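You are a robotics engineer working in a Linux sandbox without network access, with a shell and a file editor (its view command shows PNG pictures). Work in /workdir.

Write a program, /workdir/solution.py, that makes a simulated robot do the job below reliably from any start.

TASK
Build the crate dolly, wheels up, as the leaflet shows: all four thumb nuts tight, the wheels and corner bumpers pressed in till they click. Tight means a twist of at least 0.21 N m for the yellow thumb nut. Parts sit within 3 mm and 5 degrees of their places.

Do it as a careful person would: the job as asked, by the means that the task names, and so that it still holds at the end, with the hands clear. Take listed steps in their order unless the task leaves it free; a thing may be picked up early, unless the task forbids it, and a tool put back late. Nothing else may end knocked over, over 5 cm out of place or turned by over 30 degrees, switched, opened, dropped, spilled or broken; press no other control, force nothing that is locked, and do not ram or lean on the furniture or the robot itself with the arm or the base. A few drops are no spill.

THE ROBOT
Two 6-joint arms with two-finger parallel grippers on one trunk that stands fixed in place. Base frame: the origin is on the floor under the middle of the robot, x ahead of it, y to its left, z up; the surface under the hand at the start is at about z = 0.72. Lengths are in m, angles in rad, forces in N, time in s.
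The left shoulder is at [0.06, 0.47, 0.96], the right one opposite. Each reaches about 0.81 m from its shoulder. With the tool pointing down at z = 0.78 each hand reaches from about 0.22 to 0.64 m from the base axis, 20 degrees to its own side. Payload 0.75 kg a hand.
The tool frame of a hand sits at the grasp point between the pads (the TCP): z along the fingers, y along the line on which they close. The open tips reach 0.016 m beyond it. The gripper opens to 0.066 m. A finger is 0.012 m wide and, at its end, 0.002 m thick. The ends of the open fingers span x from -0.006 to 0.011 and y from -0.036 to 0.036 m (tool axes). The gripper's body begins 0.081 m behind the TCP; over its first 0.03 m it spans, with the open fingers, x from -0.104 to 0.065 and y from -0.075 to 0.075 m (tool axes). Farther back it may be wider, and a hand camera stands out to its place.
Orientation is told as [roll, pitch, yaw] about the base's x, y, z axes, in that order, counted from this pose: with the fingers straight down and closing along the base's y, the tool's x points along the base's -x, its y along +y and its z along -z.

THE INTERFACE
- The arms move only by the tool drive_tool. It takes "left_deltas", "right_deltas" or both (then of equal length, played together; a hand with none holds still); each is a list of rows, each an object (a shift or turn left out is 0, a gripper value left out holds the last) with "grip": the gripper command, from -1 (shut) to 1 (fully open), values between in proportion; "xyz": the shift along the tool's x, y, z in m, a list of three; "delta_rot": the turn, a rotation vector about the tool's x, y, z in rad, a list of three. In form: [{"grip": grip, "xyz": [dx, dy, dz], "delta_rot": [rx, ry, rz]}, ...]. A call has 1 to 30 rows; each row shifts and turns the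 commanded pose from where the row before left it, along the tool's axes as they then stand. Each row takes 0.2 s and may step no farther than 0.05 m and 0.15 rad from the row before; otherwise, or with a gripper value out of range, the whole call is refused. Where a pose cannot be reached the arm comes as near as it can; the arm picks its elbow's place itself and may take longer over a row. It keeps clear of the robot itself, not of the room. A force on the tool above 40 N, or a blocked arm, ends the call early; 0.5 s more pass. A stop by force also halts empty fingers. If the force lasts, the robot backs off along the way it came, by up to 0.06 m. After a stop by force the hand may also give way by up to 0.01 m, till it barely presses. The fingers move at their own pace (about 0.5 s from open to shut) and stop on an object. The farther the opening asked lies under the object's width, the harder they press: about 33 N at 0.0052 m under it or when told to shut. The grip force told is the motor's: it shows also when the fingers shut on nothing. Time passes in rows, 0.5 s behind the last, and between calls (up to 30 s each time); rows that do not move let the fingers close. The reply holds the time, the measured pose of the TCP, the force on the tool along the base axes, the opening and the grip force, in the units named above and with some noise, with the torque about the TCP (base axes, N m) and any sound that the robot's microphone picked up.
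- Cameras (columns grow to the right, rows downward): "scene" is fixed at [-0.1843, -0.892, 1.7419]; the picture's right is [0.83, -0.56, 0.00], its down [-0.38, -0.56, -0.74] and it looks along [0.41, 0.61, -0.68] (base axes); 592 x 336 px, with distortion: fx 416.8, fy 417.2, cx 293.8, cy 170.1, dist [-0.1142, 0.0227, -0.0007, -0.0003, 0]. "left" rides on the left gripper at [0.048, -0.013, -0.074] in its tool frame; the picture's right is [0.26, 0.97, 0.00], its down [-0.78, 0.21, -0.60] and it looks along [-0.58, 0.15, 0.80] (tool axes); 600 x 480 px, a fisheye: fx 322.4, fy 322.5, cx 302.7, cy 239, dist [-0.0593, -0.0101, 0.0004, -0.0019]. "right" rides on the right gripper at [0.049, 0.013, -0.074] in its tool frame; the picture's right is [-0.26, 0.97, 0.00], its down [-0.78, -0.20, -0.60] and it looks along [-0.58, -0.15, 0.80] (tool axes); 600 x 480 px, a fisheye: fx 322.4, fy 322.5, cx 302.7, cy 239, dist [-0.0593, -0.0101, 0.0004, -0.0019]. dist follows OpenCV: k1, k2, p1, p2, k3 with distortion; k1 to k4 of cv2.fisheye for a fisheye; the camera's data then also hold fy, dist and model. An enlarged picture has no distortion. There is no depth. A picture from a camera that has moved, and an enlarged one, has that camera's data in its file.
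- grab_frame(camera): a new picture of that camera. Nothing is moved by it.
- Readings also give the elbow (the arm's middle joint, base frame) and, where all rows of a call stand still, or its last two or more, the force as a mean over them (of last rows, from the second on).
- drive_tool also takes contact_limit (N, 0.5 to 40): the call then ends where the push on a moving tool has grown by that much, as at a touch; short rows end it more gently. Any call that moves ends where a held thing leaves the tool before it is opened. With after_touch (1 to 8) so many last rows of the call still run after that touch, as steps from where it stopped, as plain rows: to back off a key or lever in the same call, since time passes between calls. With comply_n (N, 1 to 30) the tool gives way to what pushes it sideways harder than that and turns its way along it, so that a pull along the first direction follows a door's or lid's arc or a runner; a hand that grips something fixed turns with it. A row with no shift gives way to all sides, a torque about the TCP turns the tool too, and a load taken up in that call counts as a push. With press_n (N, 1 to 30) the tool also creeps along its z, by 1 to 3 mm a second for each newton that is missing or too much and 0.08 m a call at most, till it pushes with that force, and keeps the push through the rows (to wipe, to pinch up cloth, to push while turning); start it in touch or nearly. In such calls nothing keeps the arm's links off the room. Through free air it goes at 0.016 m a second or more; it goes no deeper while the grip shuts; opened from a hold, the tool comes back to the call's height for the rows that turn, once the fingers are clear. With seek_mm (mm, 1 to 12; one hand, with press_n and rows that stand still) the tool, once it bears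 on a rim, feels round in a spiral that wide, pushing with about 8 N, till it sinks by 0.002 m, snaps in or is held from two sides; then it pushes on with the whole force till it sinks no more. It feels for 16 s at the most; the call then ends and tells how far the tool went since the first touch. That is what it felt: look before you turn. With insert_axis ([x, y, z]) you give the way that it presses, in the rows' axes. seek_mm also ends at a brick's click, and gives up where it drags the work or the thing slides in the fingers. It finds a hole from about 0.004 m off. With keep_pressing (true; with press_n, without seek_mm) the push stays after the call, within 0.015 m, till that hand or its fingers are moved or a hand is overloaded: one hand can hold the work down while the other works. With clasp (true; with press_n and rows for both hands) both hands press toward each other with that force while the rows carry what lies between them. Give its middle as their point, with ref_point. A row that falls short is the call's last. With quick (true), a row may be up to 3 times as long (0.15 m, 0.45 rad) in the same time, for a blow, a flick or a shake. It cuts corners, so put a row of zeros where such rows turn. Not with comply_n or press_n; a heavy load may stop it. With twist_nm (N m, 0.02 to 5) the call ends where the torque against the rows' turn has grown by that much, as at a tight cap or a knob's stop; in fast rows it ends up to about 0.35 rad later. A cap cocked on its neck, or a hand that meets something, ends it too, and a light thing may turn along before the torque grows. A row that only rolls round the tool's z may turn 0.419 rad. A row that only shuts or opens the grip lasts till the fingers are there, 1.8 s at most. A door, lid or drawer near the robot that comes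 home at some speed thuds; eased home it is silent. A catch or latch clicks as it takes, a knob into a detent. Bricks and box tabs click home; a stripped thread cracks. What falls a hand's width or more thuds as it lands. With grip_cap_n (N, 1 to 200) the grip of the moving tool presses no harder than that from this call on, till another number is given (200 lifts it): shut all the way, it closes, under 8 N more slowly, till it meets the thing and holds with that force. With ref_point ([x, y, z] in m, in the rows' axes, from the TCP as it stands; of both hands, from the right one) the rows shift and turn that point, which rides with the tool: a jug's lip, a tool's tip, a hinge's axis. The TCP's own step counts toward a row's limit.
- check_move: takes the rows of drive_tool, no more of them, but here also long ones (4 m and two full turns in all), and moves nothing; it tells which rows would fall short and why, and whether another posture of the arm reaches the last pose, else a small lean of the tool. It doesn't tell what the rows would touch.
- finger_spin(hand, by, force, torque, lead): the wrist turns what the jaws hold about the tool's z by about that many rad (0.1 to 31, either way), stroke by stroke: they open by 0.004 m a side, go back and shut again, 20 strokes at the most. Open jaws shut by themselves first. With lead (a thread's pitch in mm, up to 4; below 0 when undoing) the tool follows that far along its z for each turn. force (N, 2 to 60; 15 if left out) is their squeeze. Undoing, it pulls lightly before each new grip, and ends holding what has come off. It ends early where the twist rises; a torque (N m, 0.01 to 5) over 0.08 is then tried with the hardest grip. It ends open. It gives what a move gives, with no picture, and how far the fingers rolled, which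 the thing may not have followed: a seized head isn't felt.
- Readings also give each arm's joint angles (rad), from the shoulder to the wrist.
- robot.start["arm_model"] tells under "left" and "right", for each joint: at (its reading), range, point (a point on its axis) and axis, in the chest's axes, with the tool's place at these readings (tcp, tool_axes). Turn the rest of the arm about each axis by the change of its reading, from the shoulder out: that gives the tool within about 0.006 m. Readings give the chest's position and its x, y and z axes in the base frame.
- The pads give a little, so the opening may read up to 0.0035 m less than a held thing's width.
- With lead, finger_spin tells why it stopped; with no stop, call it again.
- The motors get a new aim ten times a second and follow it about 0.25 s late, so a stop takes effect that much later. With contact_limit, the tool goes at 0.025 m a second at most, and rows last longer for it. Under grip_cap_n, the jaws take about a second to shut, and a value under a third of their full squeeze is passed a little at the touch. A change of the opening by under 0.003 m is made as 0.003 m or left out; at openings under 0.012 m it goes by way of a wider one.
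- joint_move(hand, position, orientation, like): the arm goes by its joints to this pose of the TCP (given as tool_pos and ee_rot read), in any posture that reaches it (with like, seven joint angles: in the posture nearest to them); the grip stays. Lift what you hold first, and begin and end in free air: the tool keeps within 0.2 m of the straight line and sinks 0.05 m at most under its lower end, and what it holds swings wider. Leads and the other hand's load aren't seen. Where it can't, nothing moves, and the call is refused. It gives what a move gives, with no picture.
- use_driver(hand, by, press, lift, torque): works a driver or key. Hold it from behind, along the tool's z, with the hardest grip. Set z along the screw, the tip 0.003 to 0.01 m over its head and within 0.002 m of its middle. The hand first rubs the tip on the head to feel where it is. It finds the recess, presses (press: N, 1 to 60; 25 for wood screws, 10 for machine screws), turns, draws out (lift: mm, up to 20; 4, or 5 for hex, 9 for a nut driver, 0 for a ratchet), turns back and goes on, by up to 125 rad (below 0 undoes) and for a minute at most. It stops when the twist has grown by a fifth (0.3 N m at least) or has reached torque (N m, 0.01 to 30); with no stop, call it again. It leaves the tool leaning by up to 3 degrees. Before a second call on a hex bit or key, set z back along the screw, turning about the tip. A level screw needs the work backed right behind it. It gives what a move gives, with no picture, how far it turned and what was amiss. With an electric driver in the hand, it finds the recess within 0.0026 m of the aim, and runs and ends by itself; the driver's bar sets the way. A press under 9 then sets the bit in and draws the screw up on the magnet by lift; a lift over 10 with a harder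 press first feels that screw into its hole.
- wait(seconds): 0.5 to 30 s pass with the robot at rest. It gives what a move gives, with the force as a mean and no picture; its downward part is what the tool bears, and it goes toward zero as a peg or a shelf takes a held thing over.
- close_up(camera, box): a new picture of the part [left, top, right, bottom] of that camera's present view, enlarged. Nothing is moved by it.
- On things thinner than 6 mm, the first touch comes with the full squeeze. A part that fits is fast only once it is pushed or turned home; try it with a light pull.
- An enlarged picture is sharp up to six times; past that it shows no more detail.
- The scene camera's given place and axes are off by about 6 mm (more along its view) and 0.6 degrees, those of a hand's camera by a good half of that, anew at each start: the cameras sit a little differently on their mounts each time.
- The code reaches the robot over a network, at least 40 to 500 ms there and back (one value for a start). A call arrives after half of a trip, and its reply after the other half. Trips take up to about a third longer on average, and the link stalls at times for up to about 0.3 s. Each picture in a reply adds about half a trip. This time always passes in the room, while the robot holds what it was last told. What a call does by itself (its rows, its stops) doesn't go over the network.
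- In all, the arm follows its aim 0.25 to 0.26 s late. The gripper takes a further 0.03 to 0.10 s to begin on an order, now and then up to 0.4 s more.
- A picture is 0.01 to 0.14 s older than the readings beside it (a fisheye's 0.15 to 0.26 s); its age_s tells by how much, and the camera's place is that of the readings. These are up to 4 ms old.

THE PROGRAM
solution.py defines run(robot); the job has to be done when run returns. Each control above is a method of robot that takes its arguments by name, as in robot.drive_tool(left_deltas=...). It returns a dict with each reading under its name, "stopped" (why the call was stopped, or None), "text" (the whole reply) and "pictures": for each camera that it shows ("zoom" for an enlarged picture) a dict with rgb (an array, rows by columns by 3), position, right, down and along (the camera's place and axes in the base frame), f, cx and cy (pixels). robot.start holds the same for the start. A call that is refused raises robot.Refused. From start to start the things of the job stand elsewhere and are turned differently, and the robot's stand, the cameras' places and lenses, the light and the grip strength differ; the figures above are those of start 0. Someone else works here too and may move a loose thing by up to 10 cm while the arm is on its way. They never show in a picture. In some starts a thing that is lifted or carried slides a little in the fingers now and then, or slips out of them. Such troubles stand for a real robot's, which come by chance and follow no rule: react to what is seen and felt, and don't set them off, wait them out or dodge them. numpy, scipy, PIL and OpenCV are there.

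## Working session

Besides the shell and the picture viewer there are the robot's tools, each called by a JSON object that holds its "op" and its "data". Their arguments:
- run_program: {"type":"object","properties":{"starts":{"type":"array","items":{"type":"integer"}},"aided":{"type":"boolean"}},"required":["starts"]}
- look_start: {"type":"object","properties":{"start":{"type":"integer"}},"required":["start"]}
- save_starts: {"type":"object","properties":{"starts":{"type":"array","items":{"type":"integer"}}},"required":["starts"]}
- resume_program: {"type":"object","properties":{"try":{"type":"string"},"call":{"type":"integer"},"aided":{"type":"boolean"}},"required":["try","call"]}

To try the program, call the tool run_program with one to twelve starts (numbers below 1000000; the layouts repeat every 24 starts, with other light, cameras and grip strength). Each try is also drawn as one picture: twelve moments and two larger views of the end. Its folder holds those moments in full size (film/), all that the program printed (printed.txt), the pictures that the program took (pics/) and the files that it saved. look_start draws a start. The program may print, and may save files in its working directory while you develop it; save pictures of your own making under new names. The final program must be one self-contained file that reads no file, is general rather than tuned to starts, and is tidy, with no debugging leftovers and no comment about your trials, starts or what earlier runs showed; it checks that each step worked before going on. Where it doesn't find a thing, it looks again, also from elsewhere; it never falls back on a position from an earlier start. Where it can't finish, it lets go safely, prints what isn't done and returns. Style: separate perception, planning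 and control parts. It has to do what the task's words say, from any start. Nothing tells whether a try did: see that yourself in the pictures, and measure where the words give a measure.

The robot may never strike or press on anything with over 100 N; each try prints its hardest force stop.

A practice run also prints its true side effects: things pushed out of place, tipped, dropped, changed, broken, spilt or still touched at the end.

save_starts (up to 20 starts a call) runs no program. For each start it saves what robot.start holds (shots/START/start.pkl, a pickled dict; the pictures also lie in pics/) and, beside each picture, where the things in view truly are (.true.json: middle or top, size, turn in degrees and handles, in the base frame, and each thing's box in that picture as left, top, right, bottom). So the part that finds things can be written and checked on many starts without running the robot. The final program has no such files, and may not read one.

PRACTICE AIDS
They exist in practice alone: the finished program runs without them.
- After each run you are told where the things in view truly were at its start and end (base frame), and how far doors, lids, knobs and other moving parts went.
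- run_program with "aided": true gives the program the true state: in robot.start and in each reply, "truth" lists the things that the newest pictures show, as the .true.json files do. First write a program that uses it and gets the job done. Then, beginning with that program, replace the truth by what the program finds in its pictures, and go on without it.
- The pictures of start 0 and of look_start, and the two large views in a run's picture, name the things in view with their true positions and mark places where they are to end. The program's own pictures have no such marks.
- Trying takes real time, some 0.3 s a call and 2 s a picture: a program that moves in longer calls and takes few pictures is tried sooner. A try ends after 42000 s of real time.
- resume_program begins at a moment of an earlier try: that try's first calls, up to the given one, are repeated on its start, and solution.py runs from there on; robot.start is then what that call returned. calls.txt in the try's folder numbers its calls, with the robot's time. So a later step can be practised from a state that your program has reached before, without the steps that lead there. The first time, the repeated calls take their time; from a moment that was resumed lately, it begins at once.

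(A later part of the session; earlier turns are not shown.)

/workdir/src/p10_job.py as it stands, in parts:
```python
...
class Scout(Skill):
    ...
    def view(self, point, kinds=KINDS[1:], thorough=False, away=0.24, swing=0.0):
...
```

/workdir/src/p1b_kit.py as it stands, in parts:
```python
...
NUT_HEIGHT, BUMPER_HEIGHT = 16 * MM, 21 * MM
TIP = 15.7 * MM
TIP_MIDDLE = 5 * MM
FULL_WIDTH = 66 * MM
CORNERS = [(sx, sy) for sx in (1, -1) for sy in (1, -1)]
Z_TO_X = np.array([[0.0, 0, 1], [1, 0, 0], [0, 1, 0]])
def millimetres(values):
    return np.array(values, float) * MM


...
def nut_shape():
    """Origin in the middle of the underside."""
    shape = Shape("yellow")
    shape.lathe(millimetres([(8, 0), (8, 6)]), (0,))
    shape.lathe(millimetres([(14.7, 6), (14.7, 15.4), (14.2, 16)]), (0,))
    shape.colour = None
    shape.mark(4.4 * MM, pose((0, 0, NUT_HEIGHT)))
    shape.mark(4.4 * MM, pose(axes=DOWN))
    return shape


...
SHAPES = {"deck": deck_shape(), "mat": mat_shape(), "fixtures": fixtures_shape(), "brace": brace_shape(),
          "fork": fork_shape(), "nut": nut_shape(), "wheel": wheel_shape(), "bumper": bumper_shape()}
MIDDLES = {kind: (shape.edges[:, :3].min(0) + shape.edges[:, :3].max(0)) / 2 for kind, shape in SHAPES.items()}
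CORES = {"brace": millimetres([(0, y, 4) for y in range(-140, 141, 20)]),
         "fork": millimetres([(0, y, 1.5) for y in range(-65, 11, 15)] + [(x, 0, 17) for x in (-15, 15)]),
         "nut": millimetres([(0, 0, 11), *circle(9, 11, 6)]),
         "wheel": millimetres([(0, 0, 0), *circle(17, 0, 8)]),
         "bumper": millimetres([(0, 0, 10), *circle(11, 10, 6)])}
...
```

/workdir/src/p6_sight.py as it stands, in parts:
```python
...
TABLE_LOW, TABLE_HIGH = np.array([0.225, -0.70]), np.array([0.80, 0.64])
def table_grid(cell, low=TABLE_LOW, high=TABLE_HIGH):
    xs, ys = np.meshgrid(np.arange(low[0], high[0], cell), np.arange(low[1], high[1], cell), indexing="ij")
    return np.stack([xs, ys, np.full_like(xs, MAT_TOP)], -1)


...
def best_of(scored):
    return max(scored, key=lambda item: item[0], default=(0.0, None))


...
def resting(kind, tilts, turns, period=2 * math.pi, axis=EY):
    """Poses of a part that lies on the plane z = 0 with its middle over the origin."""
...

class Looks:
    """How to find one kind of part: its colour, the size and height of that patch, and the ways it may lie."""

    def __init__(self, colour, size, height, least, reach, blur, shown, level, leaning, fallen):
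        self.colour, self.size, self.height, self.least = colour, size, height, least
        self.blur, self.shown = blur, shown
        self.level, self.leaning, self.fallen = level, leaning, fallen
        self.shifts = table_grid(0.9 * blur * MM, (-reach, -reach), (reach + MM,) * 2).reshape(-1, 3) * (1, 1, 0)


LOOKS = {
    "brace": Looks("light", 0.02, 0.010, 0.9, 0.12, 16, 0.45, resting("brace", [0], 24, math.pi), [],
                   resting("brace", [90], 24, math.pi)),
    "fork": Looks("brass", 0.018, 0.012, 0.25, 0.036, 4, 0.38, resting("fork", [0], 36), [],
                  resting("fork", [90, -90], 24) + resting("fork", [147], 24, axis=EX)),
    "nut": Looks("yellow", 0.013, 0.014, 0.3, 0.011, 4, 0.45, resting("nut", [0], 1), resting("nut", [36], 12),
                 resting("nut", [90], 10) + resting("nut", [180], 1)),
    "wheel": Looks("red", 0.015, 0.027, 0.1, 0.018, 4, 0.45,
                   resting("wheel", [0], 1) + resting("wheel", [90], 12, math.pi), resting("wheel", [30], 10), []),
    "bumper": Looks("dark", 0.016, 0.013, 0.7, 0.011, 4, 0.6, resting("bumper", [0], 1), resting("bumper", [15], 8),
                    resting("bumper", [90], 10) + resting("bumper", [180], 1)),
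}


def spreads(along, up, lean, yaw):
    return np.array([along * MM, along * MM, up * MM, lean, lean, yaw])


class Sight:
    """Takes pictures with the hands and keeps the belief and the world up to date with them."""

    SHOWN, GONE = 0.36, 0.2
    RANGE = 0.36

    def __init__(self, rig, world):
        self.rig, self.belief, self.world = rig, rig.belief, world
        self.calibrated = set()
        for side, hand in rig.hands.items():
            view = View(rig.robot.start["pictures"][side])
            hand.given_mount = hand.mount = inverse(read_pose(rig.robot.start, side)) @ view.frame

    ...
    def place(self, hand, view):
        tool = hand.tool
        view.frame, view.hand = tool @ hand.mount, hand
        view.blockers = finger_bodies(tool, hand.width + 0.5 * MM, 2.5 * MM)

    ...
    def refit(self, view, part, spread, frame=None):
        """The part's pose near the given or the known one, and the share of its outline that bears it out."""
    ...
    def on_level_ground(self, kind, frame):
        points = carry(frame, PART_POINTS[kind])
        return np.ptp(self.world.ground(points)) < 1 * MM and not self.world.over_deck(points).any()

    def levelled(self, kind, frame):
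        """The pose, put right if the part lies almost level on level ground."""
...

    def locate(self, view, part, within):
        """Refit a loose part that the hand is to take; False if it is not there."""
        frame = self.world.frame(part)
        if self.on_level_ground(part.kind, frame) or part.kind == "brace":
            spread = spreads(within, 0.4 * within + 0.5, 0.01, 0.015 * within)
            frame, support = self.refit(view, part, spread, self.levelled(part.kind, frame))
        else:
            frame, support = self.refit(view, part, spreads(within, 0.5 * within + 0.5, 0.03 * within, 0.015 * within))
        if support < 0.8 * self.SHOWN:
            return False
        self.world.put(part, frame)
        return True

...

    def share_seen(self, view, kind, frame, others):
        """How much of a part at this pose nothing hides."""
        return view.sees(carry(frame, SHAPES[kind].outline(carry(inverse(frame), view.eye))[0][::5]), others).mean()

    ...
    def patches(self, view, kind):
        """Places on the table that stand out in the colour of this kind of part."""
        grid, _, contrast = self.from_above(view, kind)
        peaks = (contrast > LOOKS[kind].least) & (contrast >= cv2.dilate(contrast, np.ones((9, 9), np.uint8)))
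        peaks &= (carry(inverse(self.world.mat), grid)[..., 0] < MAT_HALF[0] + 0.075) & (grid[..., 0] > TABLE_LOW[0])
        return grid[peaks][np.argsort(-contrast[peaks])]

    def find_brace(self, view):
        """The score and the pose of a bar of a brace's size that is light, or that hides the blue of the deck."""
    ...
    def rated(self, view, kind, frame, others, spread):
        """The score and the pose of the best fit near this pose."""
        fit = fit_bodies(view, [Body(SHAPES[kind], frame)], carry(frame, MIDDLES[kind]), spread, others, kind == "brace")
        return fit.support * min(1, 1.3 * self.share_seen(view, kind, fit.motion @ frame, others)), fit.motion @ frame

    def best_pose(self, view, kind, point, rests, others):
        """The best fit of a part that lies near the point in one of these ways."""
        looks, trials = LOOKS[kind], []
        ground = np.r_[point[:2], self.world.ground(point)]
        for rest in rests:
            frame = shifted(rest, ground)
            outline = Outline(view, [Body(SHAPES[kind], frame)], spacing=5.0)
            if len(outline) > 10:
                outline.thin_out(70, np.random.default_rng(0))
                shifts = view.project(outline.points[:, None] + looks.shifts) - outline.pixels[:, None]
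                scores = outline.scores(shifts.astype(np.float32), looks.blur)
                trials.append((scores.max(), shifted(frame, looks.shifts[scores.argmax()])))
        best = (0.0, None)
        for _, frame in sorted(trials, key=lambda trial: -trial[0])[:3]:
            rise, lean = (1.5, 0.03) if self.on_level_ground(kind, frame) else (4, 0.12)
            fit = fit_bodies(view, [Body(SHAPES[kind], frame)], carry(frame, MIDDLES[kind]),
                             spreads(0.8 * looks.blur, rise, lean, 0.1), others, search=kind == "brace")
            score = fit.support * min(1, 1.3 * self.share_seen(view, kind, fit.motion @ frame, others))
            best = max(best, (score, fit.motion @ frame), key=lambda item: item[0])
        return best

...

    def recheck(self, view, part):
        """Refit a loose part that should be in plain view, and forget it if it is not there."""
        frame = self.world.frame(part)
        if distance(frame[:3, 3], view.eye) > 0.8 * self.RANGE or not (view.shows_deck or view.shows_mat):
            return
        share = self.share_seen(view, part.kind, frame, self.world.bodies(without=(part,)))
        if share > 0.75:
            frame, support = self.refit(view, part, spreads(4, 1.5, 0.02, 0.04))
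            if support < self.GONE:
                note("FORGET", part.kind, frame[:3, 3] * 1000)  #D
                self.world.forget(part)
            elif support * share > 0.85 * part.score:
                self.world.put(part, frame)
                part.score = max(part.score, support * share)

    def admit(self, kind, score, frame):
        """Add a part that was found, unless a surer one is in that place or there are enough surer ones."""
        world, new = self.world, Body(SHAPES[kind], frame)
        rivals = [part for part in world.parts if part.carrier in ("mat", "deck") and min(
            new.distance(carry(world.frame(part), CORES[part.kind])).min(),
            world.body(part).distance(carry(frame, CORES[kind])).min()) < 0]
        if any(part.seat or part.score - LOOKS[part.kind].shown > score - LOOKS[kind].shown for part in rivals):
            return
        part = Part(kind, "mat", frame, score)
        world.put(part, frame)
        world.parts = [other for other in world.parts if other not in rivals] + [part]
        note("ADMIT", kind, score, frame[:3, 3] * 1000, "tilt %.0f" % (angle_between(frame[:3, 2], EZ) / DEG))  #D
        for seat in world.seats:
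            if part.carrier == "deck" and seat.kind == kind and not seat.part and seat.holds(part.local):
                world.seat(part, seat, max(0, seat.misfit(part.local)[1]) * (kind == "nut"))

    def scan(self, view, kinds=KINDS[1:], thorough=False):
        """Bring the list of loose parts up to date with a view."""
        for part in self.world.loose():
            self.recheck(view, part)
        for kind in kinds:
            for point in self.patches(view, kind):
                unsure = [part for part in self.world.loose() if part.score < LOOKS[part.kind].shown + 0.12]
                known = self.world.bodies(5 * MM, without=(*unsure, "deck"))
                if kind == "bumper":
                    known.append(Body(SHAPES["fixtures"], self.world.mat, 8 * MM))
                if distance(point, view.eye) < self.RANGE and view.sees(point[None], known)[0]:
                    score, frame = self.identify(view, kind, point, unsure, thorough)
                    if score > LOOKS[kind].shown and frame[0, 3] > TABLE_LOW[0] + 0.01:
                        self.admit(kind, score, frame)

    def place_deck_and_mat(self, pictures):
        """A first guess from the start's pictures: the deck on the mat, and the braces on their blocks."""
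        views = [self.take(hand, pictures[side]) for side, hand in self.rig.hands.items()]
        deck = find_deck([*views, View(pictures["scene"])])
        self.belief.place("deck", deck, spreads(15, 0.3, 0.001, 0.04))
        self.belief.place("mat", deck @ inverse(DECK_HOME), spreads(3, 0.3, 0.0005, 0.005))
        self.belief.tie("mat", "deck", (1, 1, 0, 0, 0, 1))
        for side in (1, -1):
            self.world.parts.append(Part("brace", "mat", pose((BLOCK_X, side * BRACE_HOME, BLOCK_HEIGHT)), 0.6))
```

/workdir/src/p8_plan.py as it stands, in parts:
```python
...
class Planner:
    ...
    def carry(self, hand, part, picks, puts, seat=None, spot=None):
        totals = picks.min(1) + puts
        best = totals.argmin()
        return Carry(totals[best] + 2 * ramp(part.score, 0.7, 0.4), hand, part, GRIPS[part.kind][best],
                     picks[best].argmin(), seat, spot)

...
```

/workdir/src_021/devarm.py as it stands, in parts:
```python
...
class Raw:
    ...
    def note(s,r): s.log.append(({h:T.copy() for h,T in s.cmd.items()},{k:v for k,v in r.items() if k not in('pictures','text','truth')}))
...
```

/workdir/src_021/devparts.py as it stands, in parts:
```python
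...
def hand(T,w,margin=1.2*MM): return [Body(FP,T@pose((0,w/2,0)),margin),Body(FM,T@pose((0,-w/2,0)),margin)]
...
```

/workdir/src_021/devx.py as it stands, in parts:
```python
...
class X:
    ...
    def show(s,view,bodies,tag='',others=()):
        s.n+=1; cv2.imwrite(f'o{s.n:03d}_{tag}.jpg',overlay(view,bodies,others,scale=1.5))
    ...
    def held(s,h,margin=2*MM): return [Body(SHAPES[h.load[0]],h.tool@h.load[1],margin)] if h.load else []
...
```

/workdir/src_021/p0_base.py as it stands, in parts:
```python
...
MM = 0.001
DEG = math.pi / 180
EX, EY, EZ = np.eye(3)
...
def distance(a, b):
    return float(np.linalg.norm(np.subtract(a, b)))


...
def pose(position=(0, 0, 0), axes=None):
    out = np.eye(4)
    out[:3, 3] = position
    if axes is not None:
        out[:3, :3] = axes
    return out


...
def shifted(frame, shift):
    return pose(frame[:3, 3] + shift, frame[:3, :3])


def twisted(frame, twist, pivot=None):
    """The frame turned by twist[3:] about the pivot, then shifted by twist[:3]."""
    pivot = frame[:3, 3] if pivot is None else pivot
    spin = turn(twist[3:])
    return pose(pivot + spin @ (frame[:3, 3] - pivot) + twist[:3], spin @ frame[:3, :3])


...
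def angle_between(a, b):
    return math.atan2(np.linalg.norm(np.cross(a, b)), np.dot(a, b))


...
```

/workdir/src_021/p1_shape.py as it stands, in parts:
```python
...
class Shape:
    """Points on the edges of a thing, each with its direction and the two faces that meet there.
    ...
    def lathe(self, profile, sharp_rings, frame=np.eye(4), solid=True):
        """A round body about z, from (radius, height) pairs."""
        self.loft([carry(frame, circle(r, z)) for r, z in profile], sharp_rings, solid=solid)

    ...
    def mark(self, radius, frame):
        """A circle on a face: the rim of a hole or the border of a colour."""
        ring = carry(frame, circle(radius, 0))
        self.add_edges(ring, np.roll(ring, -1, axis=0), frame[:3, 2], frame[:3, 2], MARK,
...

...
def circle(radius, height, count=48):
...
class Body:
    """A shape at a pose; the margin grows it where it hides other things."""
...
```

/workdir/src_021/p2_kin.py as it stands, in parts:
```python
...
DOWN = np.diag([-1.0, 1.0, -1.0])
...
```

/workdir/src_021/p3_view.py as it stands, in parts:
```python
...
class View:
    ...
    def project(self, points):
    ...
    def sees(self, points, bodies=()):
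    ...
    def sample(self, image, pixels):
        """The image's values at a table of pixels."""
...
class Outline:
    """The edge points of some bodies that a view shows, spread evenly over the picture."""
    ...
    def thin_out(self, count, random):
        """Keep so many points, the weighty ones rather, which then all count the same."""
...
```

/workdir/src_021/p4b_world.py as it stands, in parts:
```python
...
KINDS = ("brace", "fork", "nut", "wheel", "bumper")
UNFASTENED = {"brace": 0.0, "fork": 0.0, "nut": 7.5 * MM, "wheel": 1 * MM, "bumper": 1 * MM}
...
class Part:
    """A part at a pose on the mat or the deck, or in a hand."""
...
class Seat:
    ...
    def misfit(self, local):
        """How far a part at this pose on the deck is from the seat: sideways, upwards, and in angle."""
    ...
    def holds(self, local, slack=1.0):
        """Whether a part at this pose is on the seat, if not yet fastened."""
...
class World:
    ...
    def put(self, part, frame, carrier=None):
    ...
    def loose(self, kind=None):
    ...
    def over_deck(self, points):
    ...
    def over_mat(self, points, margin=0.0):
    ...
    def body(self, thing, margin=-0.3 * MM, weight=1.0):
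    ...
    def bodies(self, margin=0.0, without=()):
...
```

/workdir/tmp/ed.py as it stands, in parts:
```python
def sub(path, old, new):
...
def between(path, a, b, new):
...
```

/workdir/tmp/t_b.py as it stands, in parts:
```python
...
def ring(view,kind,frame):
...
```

```bash
cd /workdir; cat tmp/t_b.py; cat tmp/t_fake.py | head -120
```

```text
from off import *
def ring(view,kind,frame):
    H,R={'nut':(16,(6.2,11.5)),'bumper':(21,(4,10))}[kind]
    radii=np.arange(*R,0.4)
    pts=carry(frame,millimetres([circle(r,H,32) for r in radii]))
    seen=view.sees(pts[-1])
    tone=view.sample(view.tone,view.project(pts)).mean(2)
    steps=np.abs(tone[4:]-tone[:-4]).max(0)[seen]
    return np.percentile(steps,[35,50,65])*100 if seen.sum()>12 else None
for run,a,b,p in (('021_start48',674,681,(407.4,37.2,744.1)),('021_start52',474,479,(351.2,135.6,739.1)),('021_start48',700,705,None),('021_start52',500,505,None)):
  for n,job,v in views(run,a,b):
    if p is None:
        seat=[s for s in job.world.seats if s.kind=='nut' and s.name==('far left' if '48' in run else 'near left')][0]; f=job.world.deck@shifted(seat.local,3.5*MM*EZ)
    else: f=pose(np.array(p)*MM)
    fit=fit_bodies(v,[Body(SHAPES['nut'],f)],carry(f,MIDDLES['nut']),spreads(3,2,.03,.03),[])
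    print(run,n,'FLIPPED',round(fit.support,2),ring(v,'nut',fit.motion@f))
R={'nut':[],'bumper':[]}
for run in [f'021_start{k}' for k in range(48,60)]:
  k=0
  for n,job,v in views(run,40,420):
    for part in job.world.loose():
        f=job.world.frame(part)
        if part.kind in R and distance(f[:3,3],v.eye)<.3:
            others=job.world.bodies(without=(part,))
            if job.sight.share_seen(v,part.kind,f,others)>.7:
                fit=fit_bodies(v,[Body(SHAPES[part.kind],f)],carry(f,MIDDLES[part.kind]),spreads(3,2,.03,.03),others)
                r=ring(v,part.kind,fit.motion@f)
                if fit.support>.45 and r is not None: k+=1; R[part.kind].append(np.r_[r,distance(f[:3,3],v.eye)*100,int(run[-2:]),n])
    if k>=16: break
for k,a in R.items():
    a=np.array(a); print(k,len(a),np.percentile(a[:,:3],[50,90],axis=0)); print(a[np.argsort(-a[:,1])[:7]])
"""smoke test of the control code with an ideal arm and no pictures"""
import sys; sys.path.insert(0,'/workdir/src')
import t_plan, devlog
from t_plan import *
from p10_job import *
import p10_job
class Refused(Exception): pass
class Robot:
    Refused=Refused
    def __init__(s,start):
        s.start=start; s.cmd={k:read_pose(start,k) for k in SIDES}; s.w={k:.066 for k in SIDES}; s._n=0; s._time=0; s.heard=None; s.spun={}; s.tw=0
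    def reply(s):
        r=dict(s.start,stopped=None,text='',heard=s.heard,time=s._time); s.heard=None; s._n+=1
        for k in SIDES:
            h=s.job.rig.hands[k]; T=h.chain.forward(h.chain.solve(s.cmd[k])-h.lead(h.goal)) if s.moved.get(k) else h.chain.forward(h.q)
            r[k+'_tool_pos']=T[:3,3]; r[k+'_ee_rot']=Rotation.from_matrix(T[:3,:3]@DOWN).as_euler('xyz'); r[k+'_width']=s.w[k]; r[k+'_finger_force']=33.
            r[k+'_torque']=-s.tw*T[:3,2]; r[k+'_contact_force']=[0,0,0]
        return r
    def joint_move(s,hand,position,orientation,like):
        s.cmd[hand]=pose(position,Rotation.from_euler('xyz',orientation).as_matrix()@DOWN); s.moved={hand:1}; return s.reply()
    def drive_tool(s,quick=False,**kw):
        s.moved={}; st=s.step
        for k in SIDES:
            rows=kw.get(k+'_deltas')
            if not rows: continue
            assert 1<=len(rows)<=30; s.moved[k]=1
            for row in rows:
                x,r=np.array(row.get('xyz',[0,0,0.])),np.array(row.get('delta_rot',[0,0,0.]))
                assert np.linalg.norm(x)<=.05 and np.linalg.norm(r)<=(.45 if quick else .15),row
                s.cmd[k]=s.cmd[k]@pose(x,turn(r))
                if isinstance(st,Fasten) and st.seat.kind=='nut' and s.w[k]<.03:
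                    s.spun[st.seat]=s.spun.get(st.seat,0)+r[2]; s.tw=max(0,s.spun[st.seat]-37.7)*.75
                if 'grip' in row:
                    assert -1<=row['grip']<=1; s.w[k]=(row['grip']+1)/2*.066; s.tw=0
                    if row['grip']==-1: s.w[k]=st.grip.width-.001 if isinstance(st,Carry) else .011 if isinstance(st,Shift) else .0285 if st.seat.kind=='nut' else 0
        s._time+=.2*len(rows or kw.get('left_deltas'))+.8
        if sys._getframe(4).f_locals.get('force',0).__class__ is int and sys._getframe(4).f_locals.get('force',0)>20: s.heard='snap'
        return s.reply()
def go(lay):
    rig,w=setup(lay); R=Robot(rig.robot.start); job=Job(R); R.job=job; R.step=None
    job.rig.belief.frames.update(rig.belief.frames); job.world.parts=w.parts
    for n in('mat','deck'): job.rig.belief.loosen(n,spreads(1,1,.001,.001))
    S=job.sight; S.look=S.look_at_deck=lambda hand:(setattr(R,'_n',R._n+1),setattr(R,'_time',R._time+.5)); S.locate=lambda v,p,w:(w==3 and job.world.put(p,job.world.carrier_frame(R.step.spot.carrier)@R.step.spot.local),True)[1]; S.locate_load=lambda *a:True
    def refit(view,part,spread,frame=None):
        if part.kind=='nut': frame=job.world.deck@shifted(part.seat.local,max(0,7.5-R.spun.get(part.seat,0)/6.283*1.25)*MM*EZ)
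        return frame,.6
    S.refit=refit; job.find_missing=lambda:False
    old=job.skill_for
    def sf(step): R.step=step; return old(step)
    job.skill_for=sf; p10_job.checkpoint=lambda j:None
    devlog.S.f=open('fake.txt','w'); devlog.S.robot=R
    for h in job.rig.hands.values(): h.restart()
    job.build(); job.finish(); print(lay,'calls',R._n,'time %.0f'%R._time,'troubles',job.troubles)
for a in sys.argv[1:]: go(int(a))
```

```bash
cd /workdir/tmp; cat > e1.py <<'EOF'
from ed import *
sub('p1b_kit.py','''    shape = Shape("yellow")
    shape.lathe(millimetres([(8, 0), (8, 6)]), (0,))
    shape.lathe(millimetres([(14.7, 6), (14.7, 15.4), (14.2, 16)]), (0,))
    shape.colour = None
    shape.mark(4.4 * MM, pose((0, 0, NUT_HEIGHT)))
    shape.mark(4.4 * MM, pose(axes=DOWN))
''','''    shape = Shape("yellow")
    shape.lathe(millimetres([(14.7, 6), (14.7, 15.4), (14.2, 16)]), (0,))
    shape.colour = None
    shape.mark(4.4 * MM, pose((0, 0, NUT_HEIGHT)))
    shape.mark(4.4 * MM, pose(axes=DOWN))
    shape.weight = 0.5
    shape.lathe(millimetres([(8, 0), (8, 6)]), (0,))
''')
f='p6_sight.py'
between(f,'class Looks:','def spreads(','''class Looks:
    """How to find one kind of part: its colour, the size and height of that patch, and the ways it may lie."""

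    def __init__(self, colour, size, height, least, shown, reach=0.0, level=(), leaning=(), fallen=()):
        self.colour, self.size, self.height, self.least, self.shown = colour, size, height, least, shown
        self.level, self.leaning, self.fallen = level, leaning, fallen
        self.shifts = table_grid(3.6 * MM, (-reach, -reach), (reach + MM,) * 2).reshape(-1, 3) * (1, 1, 0)


LOOKS = {
    "brace": Looks("light", 0.02, 0.010, 0.9, 0.45),
    "fork": Looks("brass", 0.018, 0.012, 0.25, 0.38, 0.036, resting("fork", [0], 36),
                  fallen=resting("fork", [90, -90], 24) + resting("fork", [147], 24, axis=EX)),
    "nut": Looks("yellow", 0.013, 0.014, 0.3, 0.45, 0.011, resting("nut", [0], 1), resting("nut", [36], 12),
                 resting("nut", [90], 10)),
    "wheel": Looks("red", 0.015, 0.027, 0.1, 0.45, 0.018,
                   resting("wheel", [0], 1) + resting("wheel", [90], 12, math.pi), resting("wheel", [30], 10)),
    "bumper": Looks("dark", 0.016, 0.013, 0.7, 0.6, 0.011, resting("bumper", [0], 1), resting("bumper", [15], 8),
                    resting("bumper", [90], 10)),
}
FACES = {"nut": ((NUT_HEIGHT, 6 * MM), np.arange(6.2, 11.5, 0.4) * MM),
         "bumper": ((BUMPER_HEIGHT, 0.0), np.arange(4, 10, 0.4) * MM)}
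SWINGS = {"brace": 0.08 * np.arange(1, 5), "fork": 0.2 * np.arange(1, 5)}


def is_overturned(view, kind, frame):
    """Whether a level nut or bumper shows its other face than this pose has it; only the underside bears a ring."""
    if kind not in FACES or abs(frame[2, 2]) < 0.9:
        return False
    (top, underside), radii = FACES[kind]
    upright = frame[2, 2] > 0
    points = carry(frame, [circle(radius, top if upright else underside, 32) for radius in radii])
    tone = view.sample(view.tone, view.project(points)).mean(2)
    steps = np.abs(tone[4:] - tone[:-4]).max(0)[view.sees(points[-1])]
    return len(steps) > 12 and (np.median(steps) > 0.08) == upright


''')
sub(f,'''    SHOWN, GONE = 0.36, 0.2
''','''    PLAIN, SHOWN, FAINT, GONE = 0.43, 0.36, 0.29, 0.2
''')
between(f,'    def locate(self, view, part, within):','    def share_seen(','''    def right_way_up(self, view, kind, frame, support, others):
        """The pose that was fitted, or that of the part turned over if the view shows it so."""
        if support < self.PLAIN or not is_overturned(view, kind, frame):
            return frame
        note("  OVERTURNED", kind, frame[:3, 3] * 1000, frame[2, 2])  #D
        frame = self.levelled(kind, frame @ pose((0, 0, FACES[kind][0][0]), DOWN))
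        return self.rated(view, kind, frame, others, spreads(4, 2, 0.03, 0.03))[1]

    def locate(self, view, part, within):
        """Refit a loose part that the hand is to take; False if it is not there."""
        frame = self.world.frame(part)
        if self.on_level_ground(part.kind, frame) or part.kind == "brace":
            spread = spreads(within, 0.4 * within + 0.5, 0.01, 0.015 * within)
            frame, support = self.refit(view, part, spread, self.levelled(part.kind, frame))
        else:
            frame, support = self.refit(view, part, spreads(within, 0.5 * within + 0.5, 0.03 * within, 0.015 * within))
        if support > self.FAINT:
            self.world.put(part, self.right_way_up(view, part.kind, frame, support, self.world.bodies(without=(part,))))
        return support > self.FAINT

    def locate_load(self, view, within):
        """Refit the part in the hand, which can only have slid or swung between the pads; False if it does not show."""
        part, tool = view.hand.load, view.hand.tool

        def fitted(within, swing=0.0):
            frame = twisted(self.world.frame(part), np.r_[0, 0, 0, swing * tool[:3, 1]], carry(tool, PADS))
            spread = np.zeros((6, 6))
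            spread[:3, :3] = tool[:3, :3] * np.array([within, 0.6, within]) * MM
            spread[3:, 3:] = tool[:3, :3] * np.array([0.015, 0.025 * within, 0.012])
            spread[:3, 3:] = np.cross(spread[3:, 3:].T, carry(frame, MIDDLES[part.kind]) - tool[:3, 3]).T
            frame, support = self.refit(view, part, spread, frame)
            return support - 0.08 * (swing != 0), frame

        support, frame = fitted(within)
        if support < self.PLAIN:
            swings = SWINGS.get(part.kind, 0.25 * np.arange(1, 6))
            support, frame = best_of([(support + 0.02, frame), fitted(3 * within),
                                      *(fitted(3, swing) for swing in (*swings, *-swings))])
        if support > self.FAINT:
            self.world.put(part, frame, view.hand.side)
        return support > self.FAINT

''')
between(f,'    def best_pose(','    def recheck(','''    def best_pose(self, view, kind, ground, rests, others):
        """The best fit of a part that lies near this point in one of these ways."""
        shifts, trials = LOOKS[kind].shifts, []
        for rest in rests:
            frame = shifted(rest, ground)
            outline = Outline(view, [Body(SHAPES[kind], frame)], spacing=5.0)
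            if len(outline) > 10:
                outline.thin_out(70, np.random.default_rng(0))
                moves = view.project(outline.points[:, None] + shifts) - outline.pixels[:, None]
                scores = outline.scores(moves.astype(np.float32), 4)
                trials.append((scores.max(), shifted(frame, shifts[scores.argmax()])))
        frames = [frame for _, frame in sorted(trials, key=lambda trial: -trial[0])[:3]]
        return best_of(self.rated(view, kind, frame, others, spreads(3.2, 1.5, 0.03, 0.1)
                                  if self.on_level_ground(kind, frame) else spreads(3.2, 4, 0.12, 0.1)) for frame in frames)

    def identify(self, view, kind, point, without, thorough):
        """The score and the pose of a part of this kind near the point: on the ground, or on top of something."""
        looks, world = LOOKS[kind], self.world
        others = [body for body in world.bodies(without=without) if distance(body.frame[:2, 3], point[:2]) < 0.3]
        at_edge = world.over_mat(point, 0.03) and not world.over_mat(point, -0.03)
        ways = [(looks.level, 0.0), (looks.leaning, 0.03), (looks.fallen, 0.07)][:3 if thorough else 1 + at_edge]
        best = (0.0, None)
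        for lift in (0, 10, 26)[:3 if thorough and world.over_deck(point) else 1]:
            ground = point + (view.eye - point) * lift * MM / (view.eye - point)[2] - looks.height * EZ
            for rests, handicap in ways:
                if best[0] < looks.shown + 0.25 and (handicap == 0 or best[0] > 0.1):
                    score, frame = self.best_pose(view, kind, ground, rests, others)
                    best = best_of([best, (score - handicap - 0.002 * lift, frame)])
        return best[0], self.right_way_up(view, kind, best[1], best[0], others)

''')
between(f,'    def admit(','    def place_deck_and_mat(','''    def admit(self, kind, score, frame):
        """Add a part that was found, unless a surer one is in that place."""
        world, new, part = self.world, Body(SHAPES[kind], frame), Part(kind, "mat", frame, score)
        world.put(part, frame)
        seats = [seat for seat in world.seats
                 if part.carrier == "deck" and seat.kind == kind and not seat.part and seat.holds(part.local)]
        rivals = [other for other in (world.loose() if seats else world.parts) if other not in world.held() and min(
            new.distance(carry(world.frame(other), CORES[other.kind])).min(),
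            world.body(other).distance(carry(frame, CORES[kind])).min()) < 0]
        if any(other.seat or other.score - LOOKS[other.kind].shown > score - LOOKS[kind].shown for other in rivals):
            return
        world.parts = [other for other in world.parts if other not in rivals] + [part]
        note("ADMIT", kind, score, frame[:3, 3] * 1000, "tilt %.0f" % (angle_between(frame[:3, 2], EZ) / DEG), [seat.name for seat in seats])  #D
        for seat in seats:
            world.seat(part, seat, max(0, seat.misfit(part.local)[1]) * (kind == "nut"))

    def on_seats(self, view, kind):
        """The fits of parts that may sit unknown on their seats."""
        for seat in self.world.seats:
            frame = self.world.deck @ seat.local
            if seat.kind == kind and not seat.part and distance(frame[:3, 3], view.eye) < 0.8 * self.RANGE:
                yield best_of(self.rated(view, kind, shifted(frame, rise * EZ), self.world.bodies(),
                                         spreads(1, 2, 0.015, 0.015)) for rise in {0.0, UNFASTENED[kind]})

    def sightings(self, view, kind, thorough):
        """The scores and the poses of what may be parts of this kind that are not surely known yet."""
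        world = self.world
        if thorough:
            yield from self.on_seats(view, kind)
        if kind == "brace":
            yield self.find_brace(view)
            return
        for point in self.patches(view, kind):
            unsure = [part for part in world.loose() if part.score < LOOKS[part.kind].shown + 0.12]
            known = [world.body(part, -1 * MM if thorough and part.kind != kind else 5 * MM)
                     for part in world.parts if part not in unsure]
            if kind == "bumper":
                known.append(Body(SHAPES["fixtures"], world.mat, 8 * MM))
            if distance(point, view.eye) < self.RANGE and view.sees(point[None], known)[0]:
                yield self.identify(view, kind, point, unsure, thorough)

    def scan(self, view, kinds=KINDS[1:], thorough=False):
        """Bring the list of parts up to date with a view."""
        for part in self.world.loose():
            self.recheck(view, part)
        for kind in kinds:
            for score, frame in self.sightings(view, kind, thorough):
                if score > LOOKS[kind].shown and frame[0, 3] > TABLE_LOW[0] + 0.01:
                    self.admit(kind, score, frame)

''')
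sub('p1b_kit.py','''TIP_MIDDLE = 5 * MM
''','''TIP_MIDDLE = 5 * MM
PADS = np.array([TIP_MIDDLE, 0, 9 * MM])
''')
EOF
python3 e1.py; cd ../src; python3 -c "import p10_job"; cat ../tmp/t_plan.py; ls ../tmp
```

```text
import sys; sys.path.insert(0,'/workdir/src')
from replay import *
from p8_plan import *
from truth import truth
OFF={0:(0,0),2:(0,0),9:(0,0),11:(0,0),17:(0,0),1:(0,-.05),4:(0,.05),20:(0,.05),13:(0,-.1),3:(.05,.05),7:(.05,.05),12:(.05,.05),15:(.05,.05),16:(.05,.05),21:(.05,0),23:(.05,0),8:(.05,-.05),22:(.05,-.05),6:(.05,-.1),5:(.1,.05),14:(.1,.05),18:(.1,.1),19:(.1,-.05),10:(.1,-.1)}
def setup(lay,off=None):
    r,rig,w,s,frames=replay('017_start24'); o=OFF[lay] if off is None else off
    M=pose((.441+o[0],-.03+o[1],.726)); rig.belief.frames['mat']=M; rig.belief.frames['deck']=M@DECK_HOME
    _,parts=pickle.load(open(f'/workdir/tmp/layout{lay}.pkl','rb'))
    for y in (-.172,.172): w.parts.append(Part('brace','mat',pose((BLOCK_X,y,BLOCK_HEIGHT)),.8))
    for k,F in parts:
        if k=='brace' or (k!='wheel' and F[2,2]<.7) or F[0,3]+.441+OFF[lay][0]<.243: continue
        w.parts.append(Part(k,'mat',F,.8))
    return rig,w
def lean(T): return math.degrees(math.acos(-T[2,2]))
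def sim(lay,off=None):
    rig,w=setup(lay,off); P=Planner(rig.hands,w); out=[]; t=time.time(); at={s:tool_pose(0,0,(.3,.5*g,.95)) for s,g in (('left',1),('right',-1))}
    out.append(str([len(w.loose(k)) for k in KINDS])); rises=[]
    def go(h,T):
        r=route(h,at[h.side],T,Relief(w)); at[h.side]=T
        if r is None: out.append('NOROUTE')
        elif h.load: rises.append(max(x[2,3] for x in r))
    for n in range(70):
        stages=w.stages()
        if not stages: break
        if not w.loose(stages[0][0].kind) and not any(s.part for s in stages[0]):
            out.append('MISSING '+stages[0][0].kind)
            for s in stages[0]: s.done=True
            continue
        st=P.next_step(stages)
        if st is None:
            out.append('STUCK '+stages[0][0].kind+str([s.name for s in stages[0]])+str([(p.local[:3,3]*1000).round() for p in w.loose(stages[0][0].kind)]))
            for s in stages[0]: s.done=True
        elif isinstance(st,Shift): rig.belief.frames['deck']=w.mat@resting_deck(st.station); out.append("<<%d,%d p%d>>"%(*np.round(np.array(st.station)*1000),st.pitch))
        elif isinstance(st,Fasten): st.seat.done=True; out.append('f%s%d'%(st.hand.side[0],round(lean(w.deck@st.tool))))
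        else:
            h,p=st.hand,st.part; T=w.frame(p)@PICK_TURNS[p.kind][st.turn]@st.grip.tool; a=lean(T); go(h,shifted(T,HOVER*EZ))
            F=w.deck@st.seat.local if st.seat else w.carrier_frame(st.spot.carrier)@st.spot.local
            p.carrier=h.side; p.local=inverse(st.grip.tool); h.load=p; h.width=st.grip.width
            c=grip_costs(h,p.kind,F,Relief(w))[GRIPS[p.kind].index(st.grip)]; T=F@SYMMETRIES[p.kind][c.argmin()]@st.grip.tool; go(h,shifted(T,HOVER*EZ)); h.load=None
            if st.seat:
                w.put(p,F,'deck'); p.seat=st.seat; st.seat.part=p; st.seat.done=p.kind in('brace','fork'); d=''.join(x[0] for x in st.seat.name.split())
            else: w.put(p,F,st.spot.carrier); p.regrips+=1; d='@%s%d,%d'%(st.spot.carrier[0],*np.round(st.spot.local[:2,3]*1000))
            out.append('%s%s:%s%d/%d%s'%(h.side[0].upper(),p.kind[:2],d,round(a),round(lean(T)),'!%.0f'%st.cost if st.cost>6 else ''))
    print(lay,OFF[lay] if off is None else off,'%.0fs n%d top%.0f'%(time.time()-t,n,max(rises)*1000),' '.join(out),flush=True)
if __name__=='__main__':
    for a in sys.argv[1:]:
        a=a.split(':'); sim(int(a[0]),OFF[int(a[1])] if len(a)>1 else None)
G.pkl
G2.pkl
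G3.pkl
G4.pkl
P.pkl
__pycache__
a.png
a.txt
b.png
b.txt
body.pkl
brass.py
c1.pkl
c1.py
c2.py
c3.py
c4.py
calls.py
col.py
cols.py
e1.py
e2.py
e3.py
e4.py
ed.py
f1.py
f2.py
f3.py
f4.py
fake.txt
finddeck.py
g1.py
g2.py
g3.py
g4.py
g5.py
g6.py
g7.py
g8.py
h1.py
ims.pkl
l1.py
l2.py
layout0.pkl
layout1.pkl
layout10.pkl
layout11.pkl
layout2.pkl
layout3.pkl
layout4.pkl
layout5.pkl
layout6.pkl
layout7.pkl
layout8.pkl
layout9.pkl
mont.py
o0.png
o1.png
o1.txt
o2.png
o2.txt
off.py
ortho.py
p1.pkl
p1.py
plan_view.py
plot.py
t_a.py
t_anchor.py
t_b.py
t_body.py
t_bundle.py
t_c.py
t_ck.py
t_cmd.py
t_dbg.py
t_fake.py
t_ins.py
t_lag.py
t_lag2.py
t_lag3.py
t_nuts.py
t_plan.py
t_s2.py
t_scan.py
t_stuck.py
t_zoom.py
tr.sh
truth.py
```

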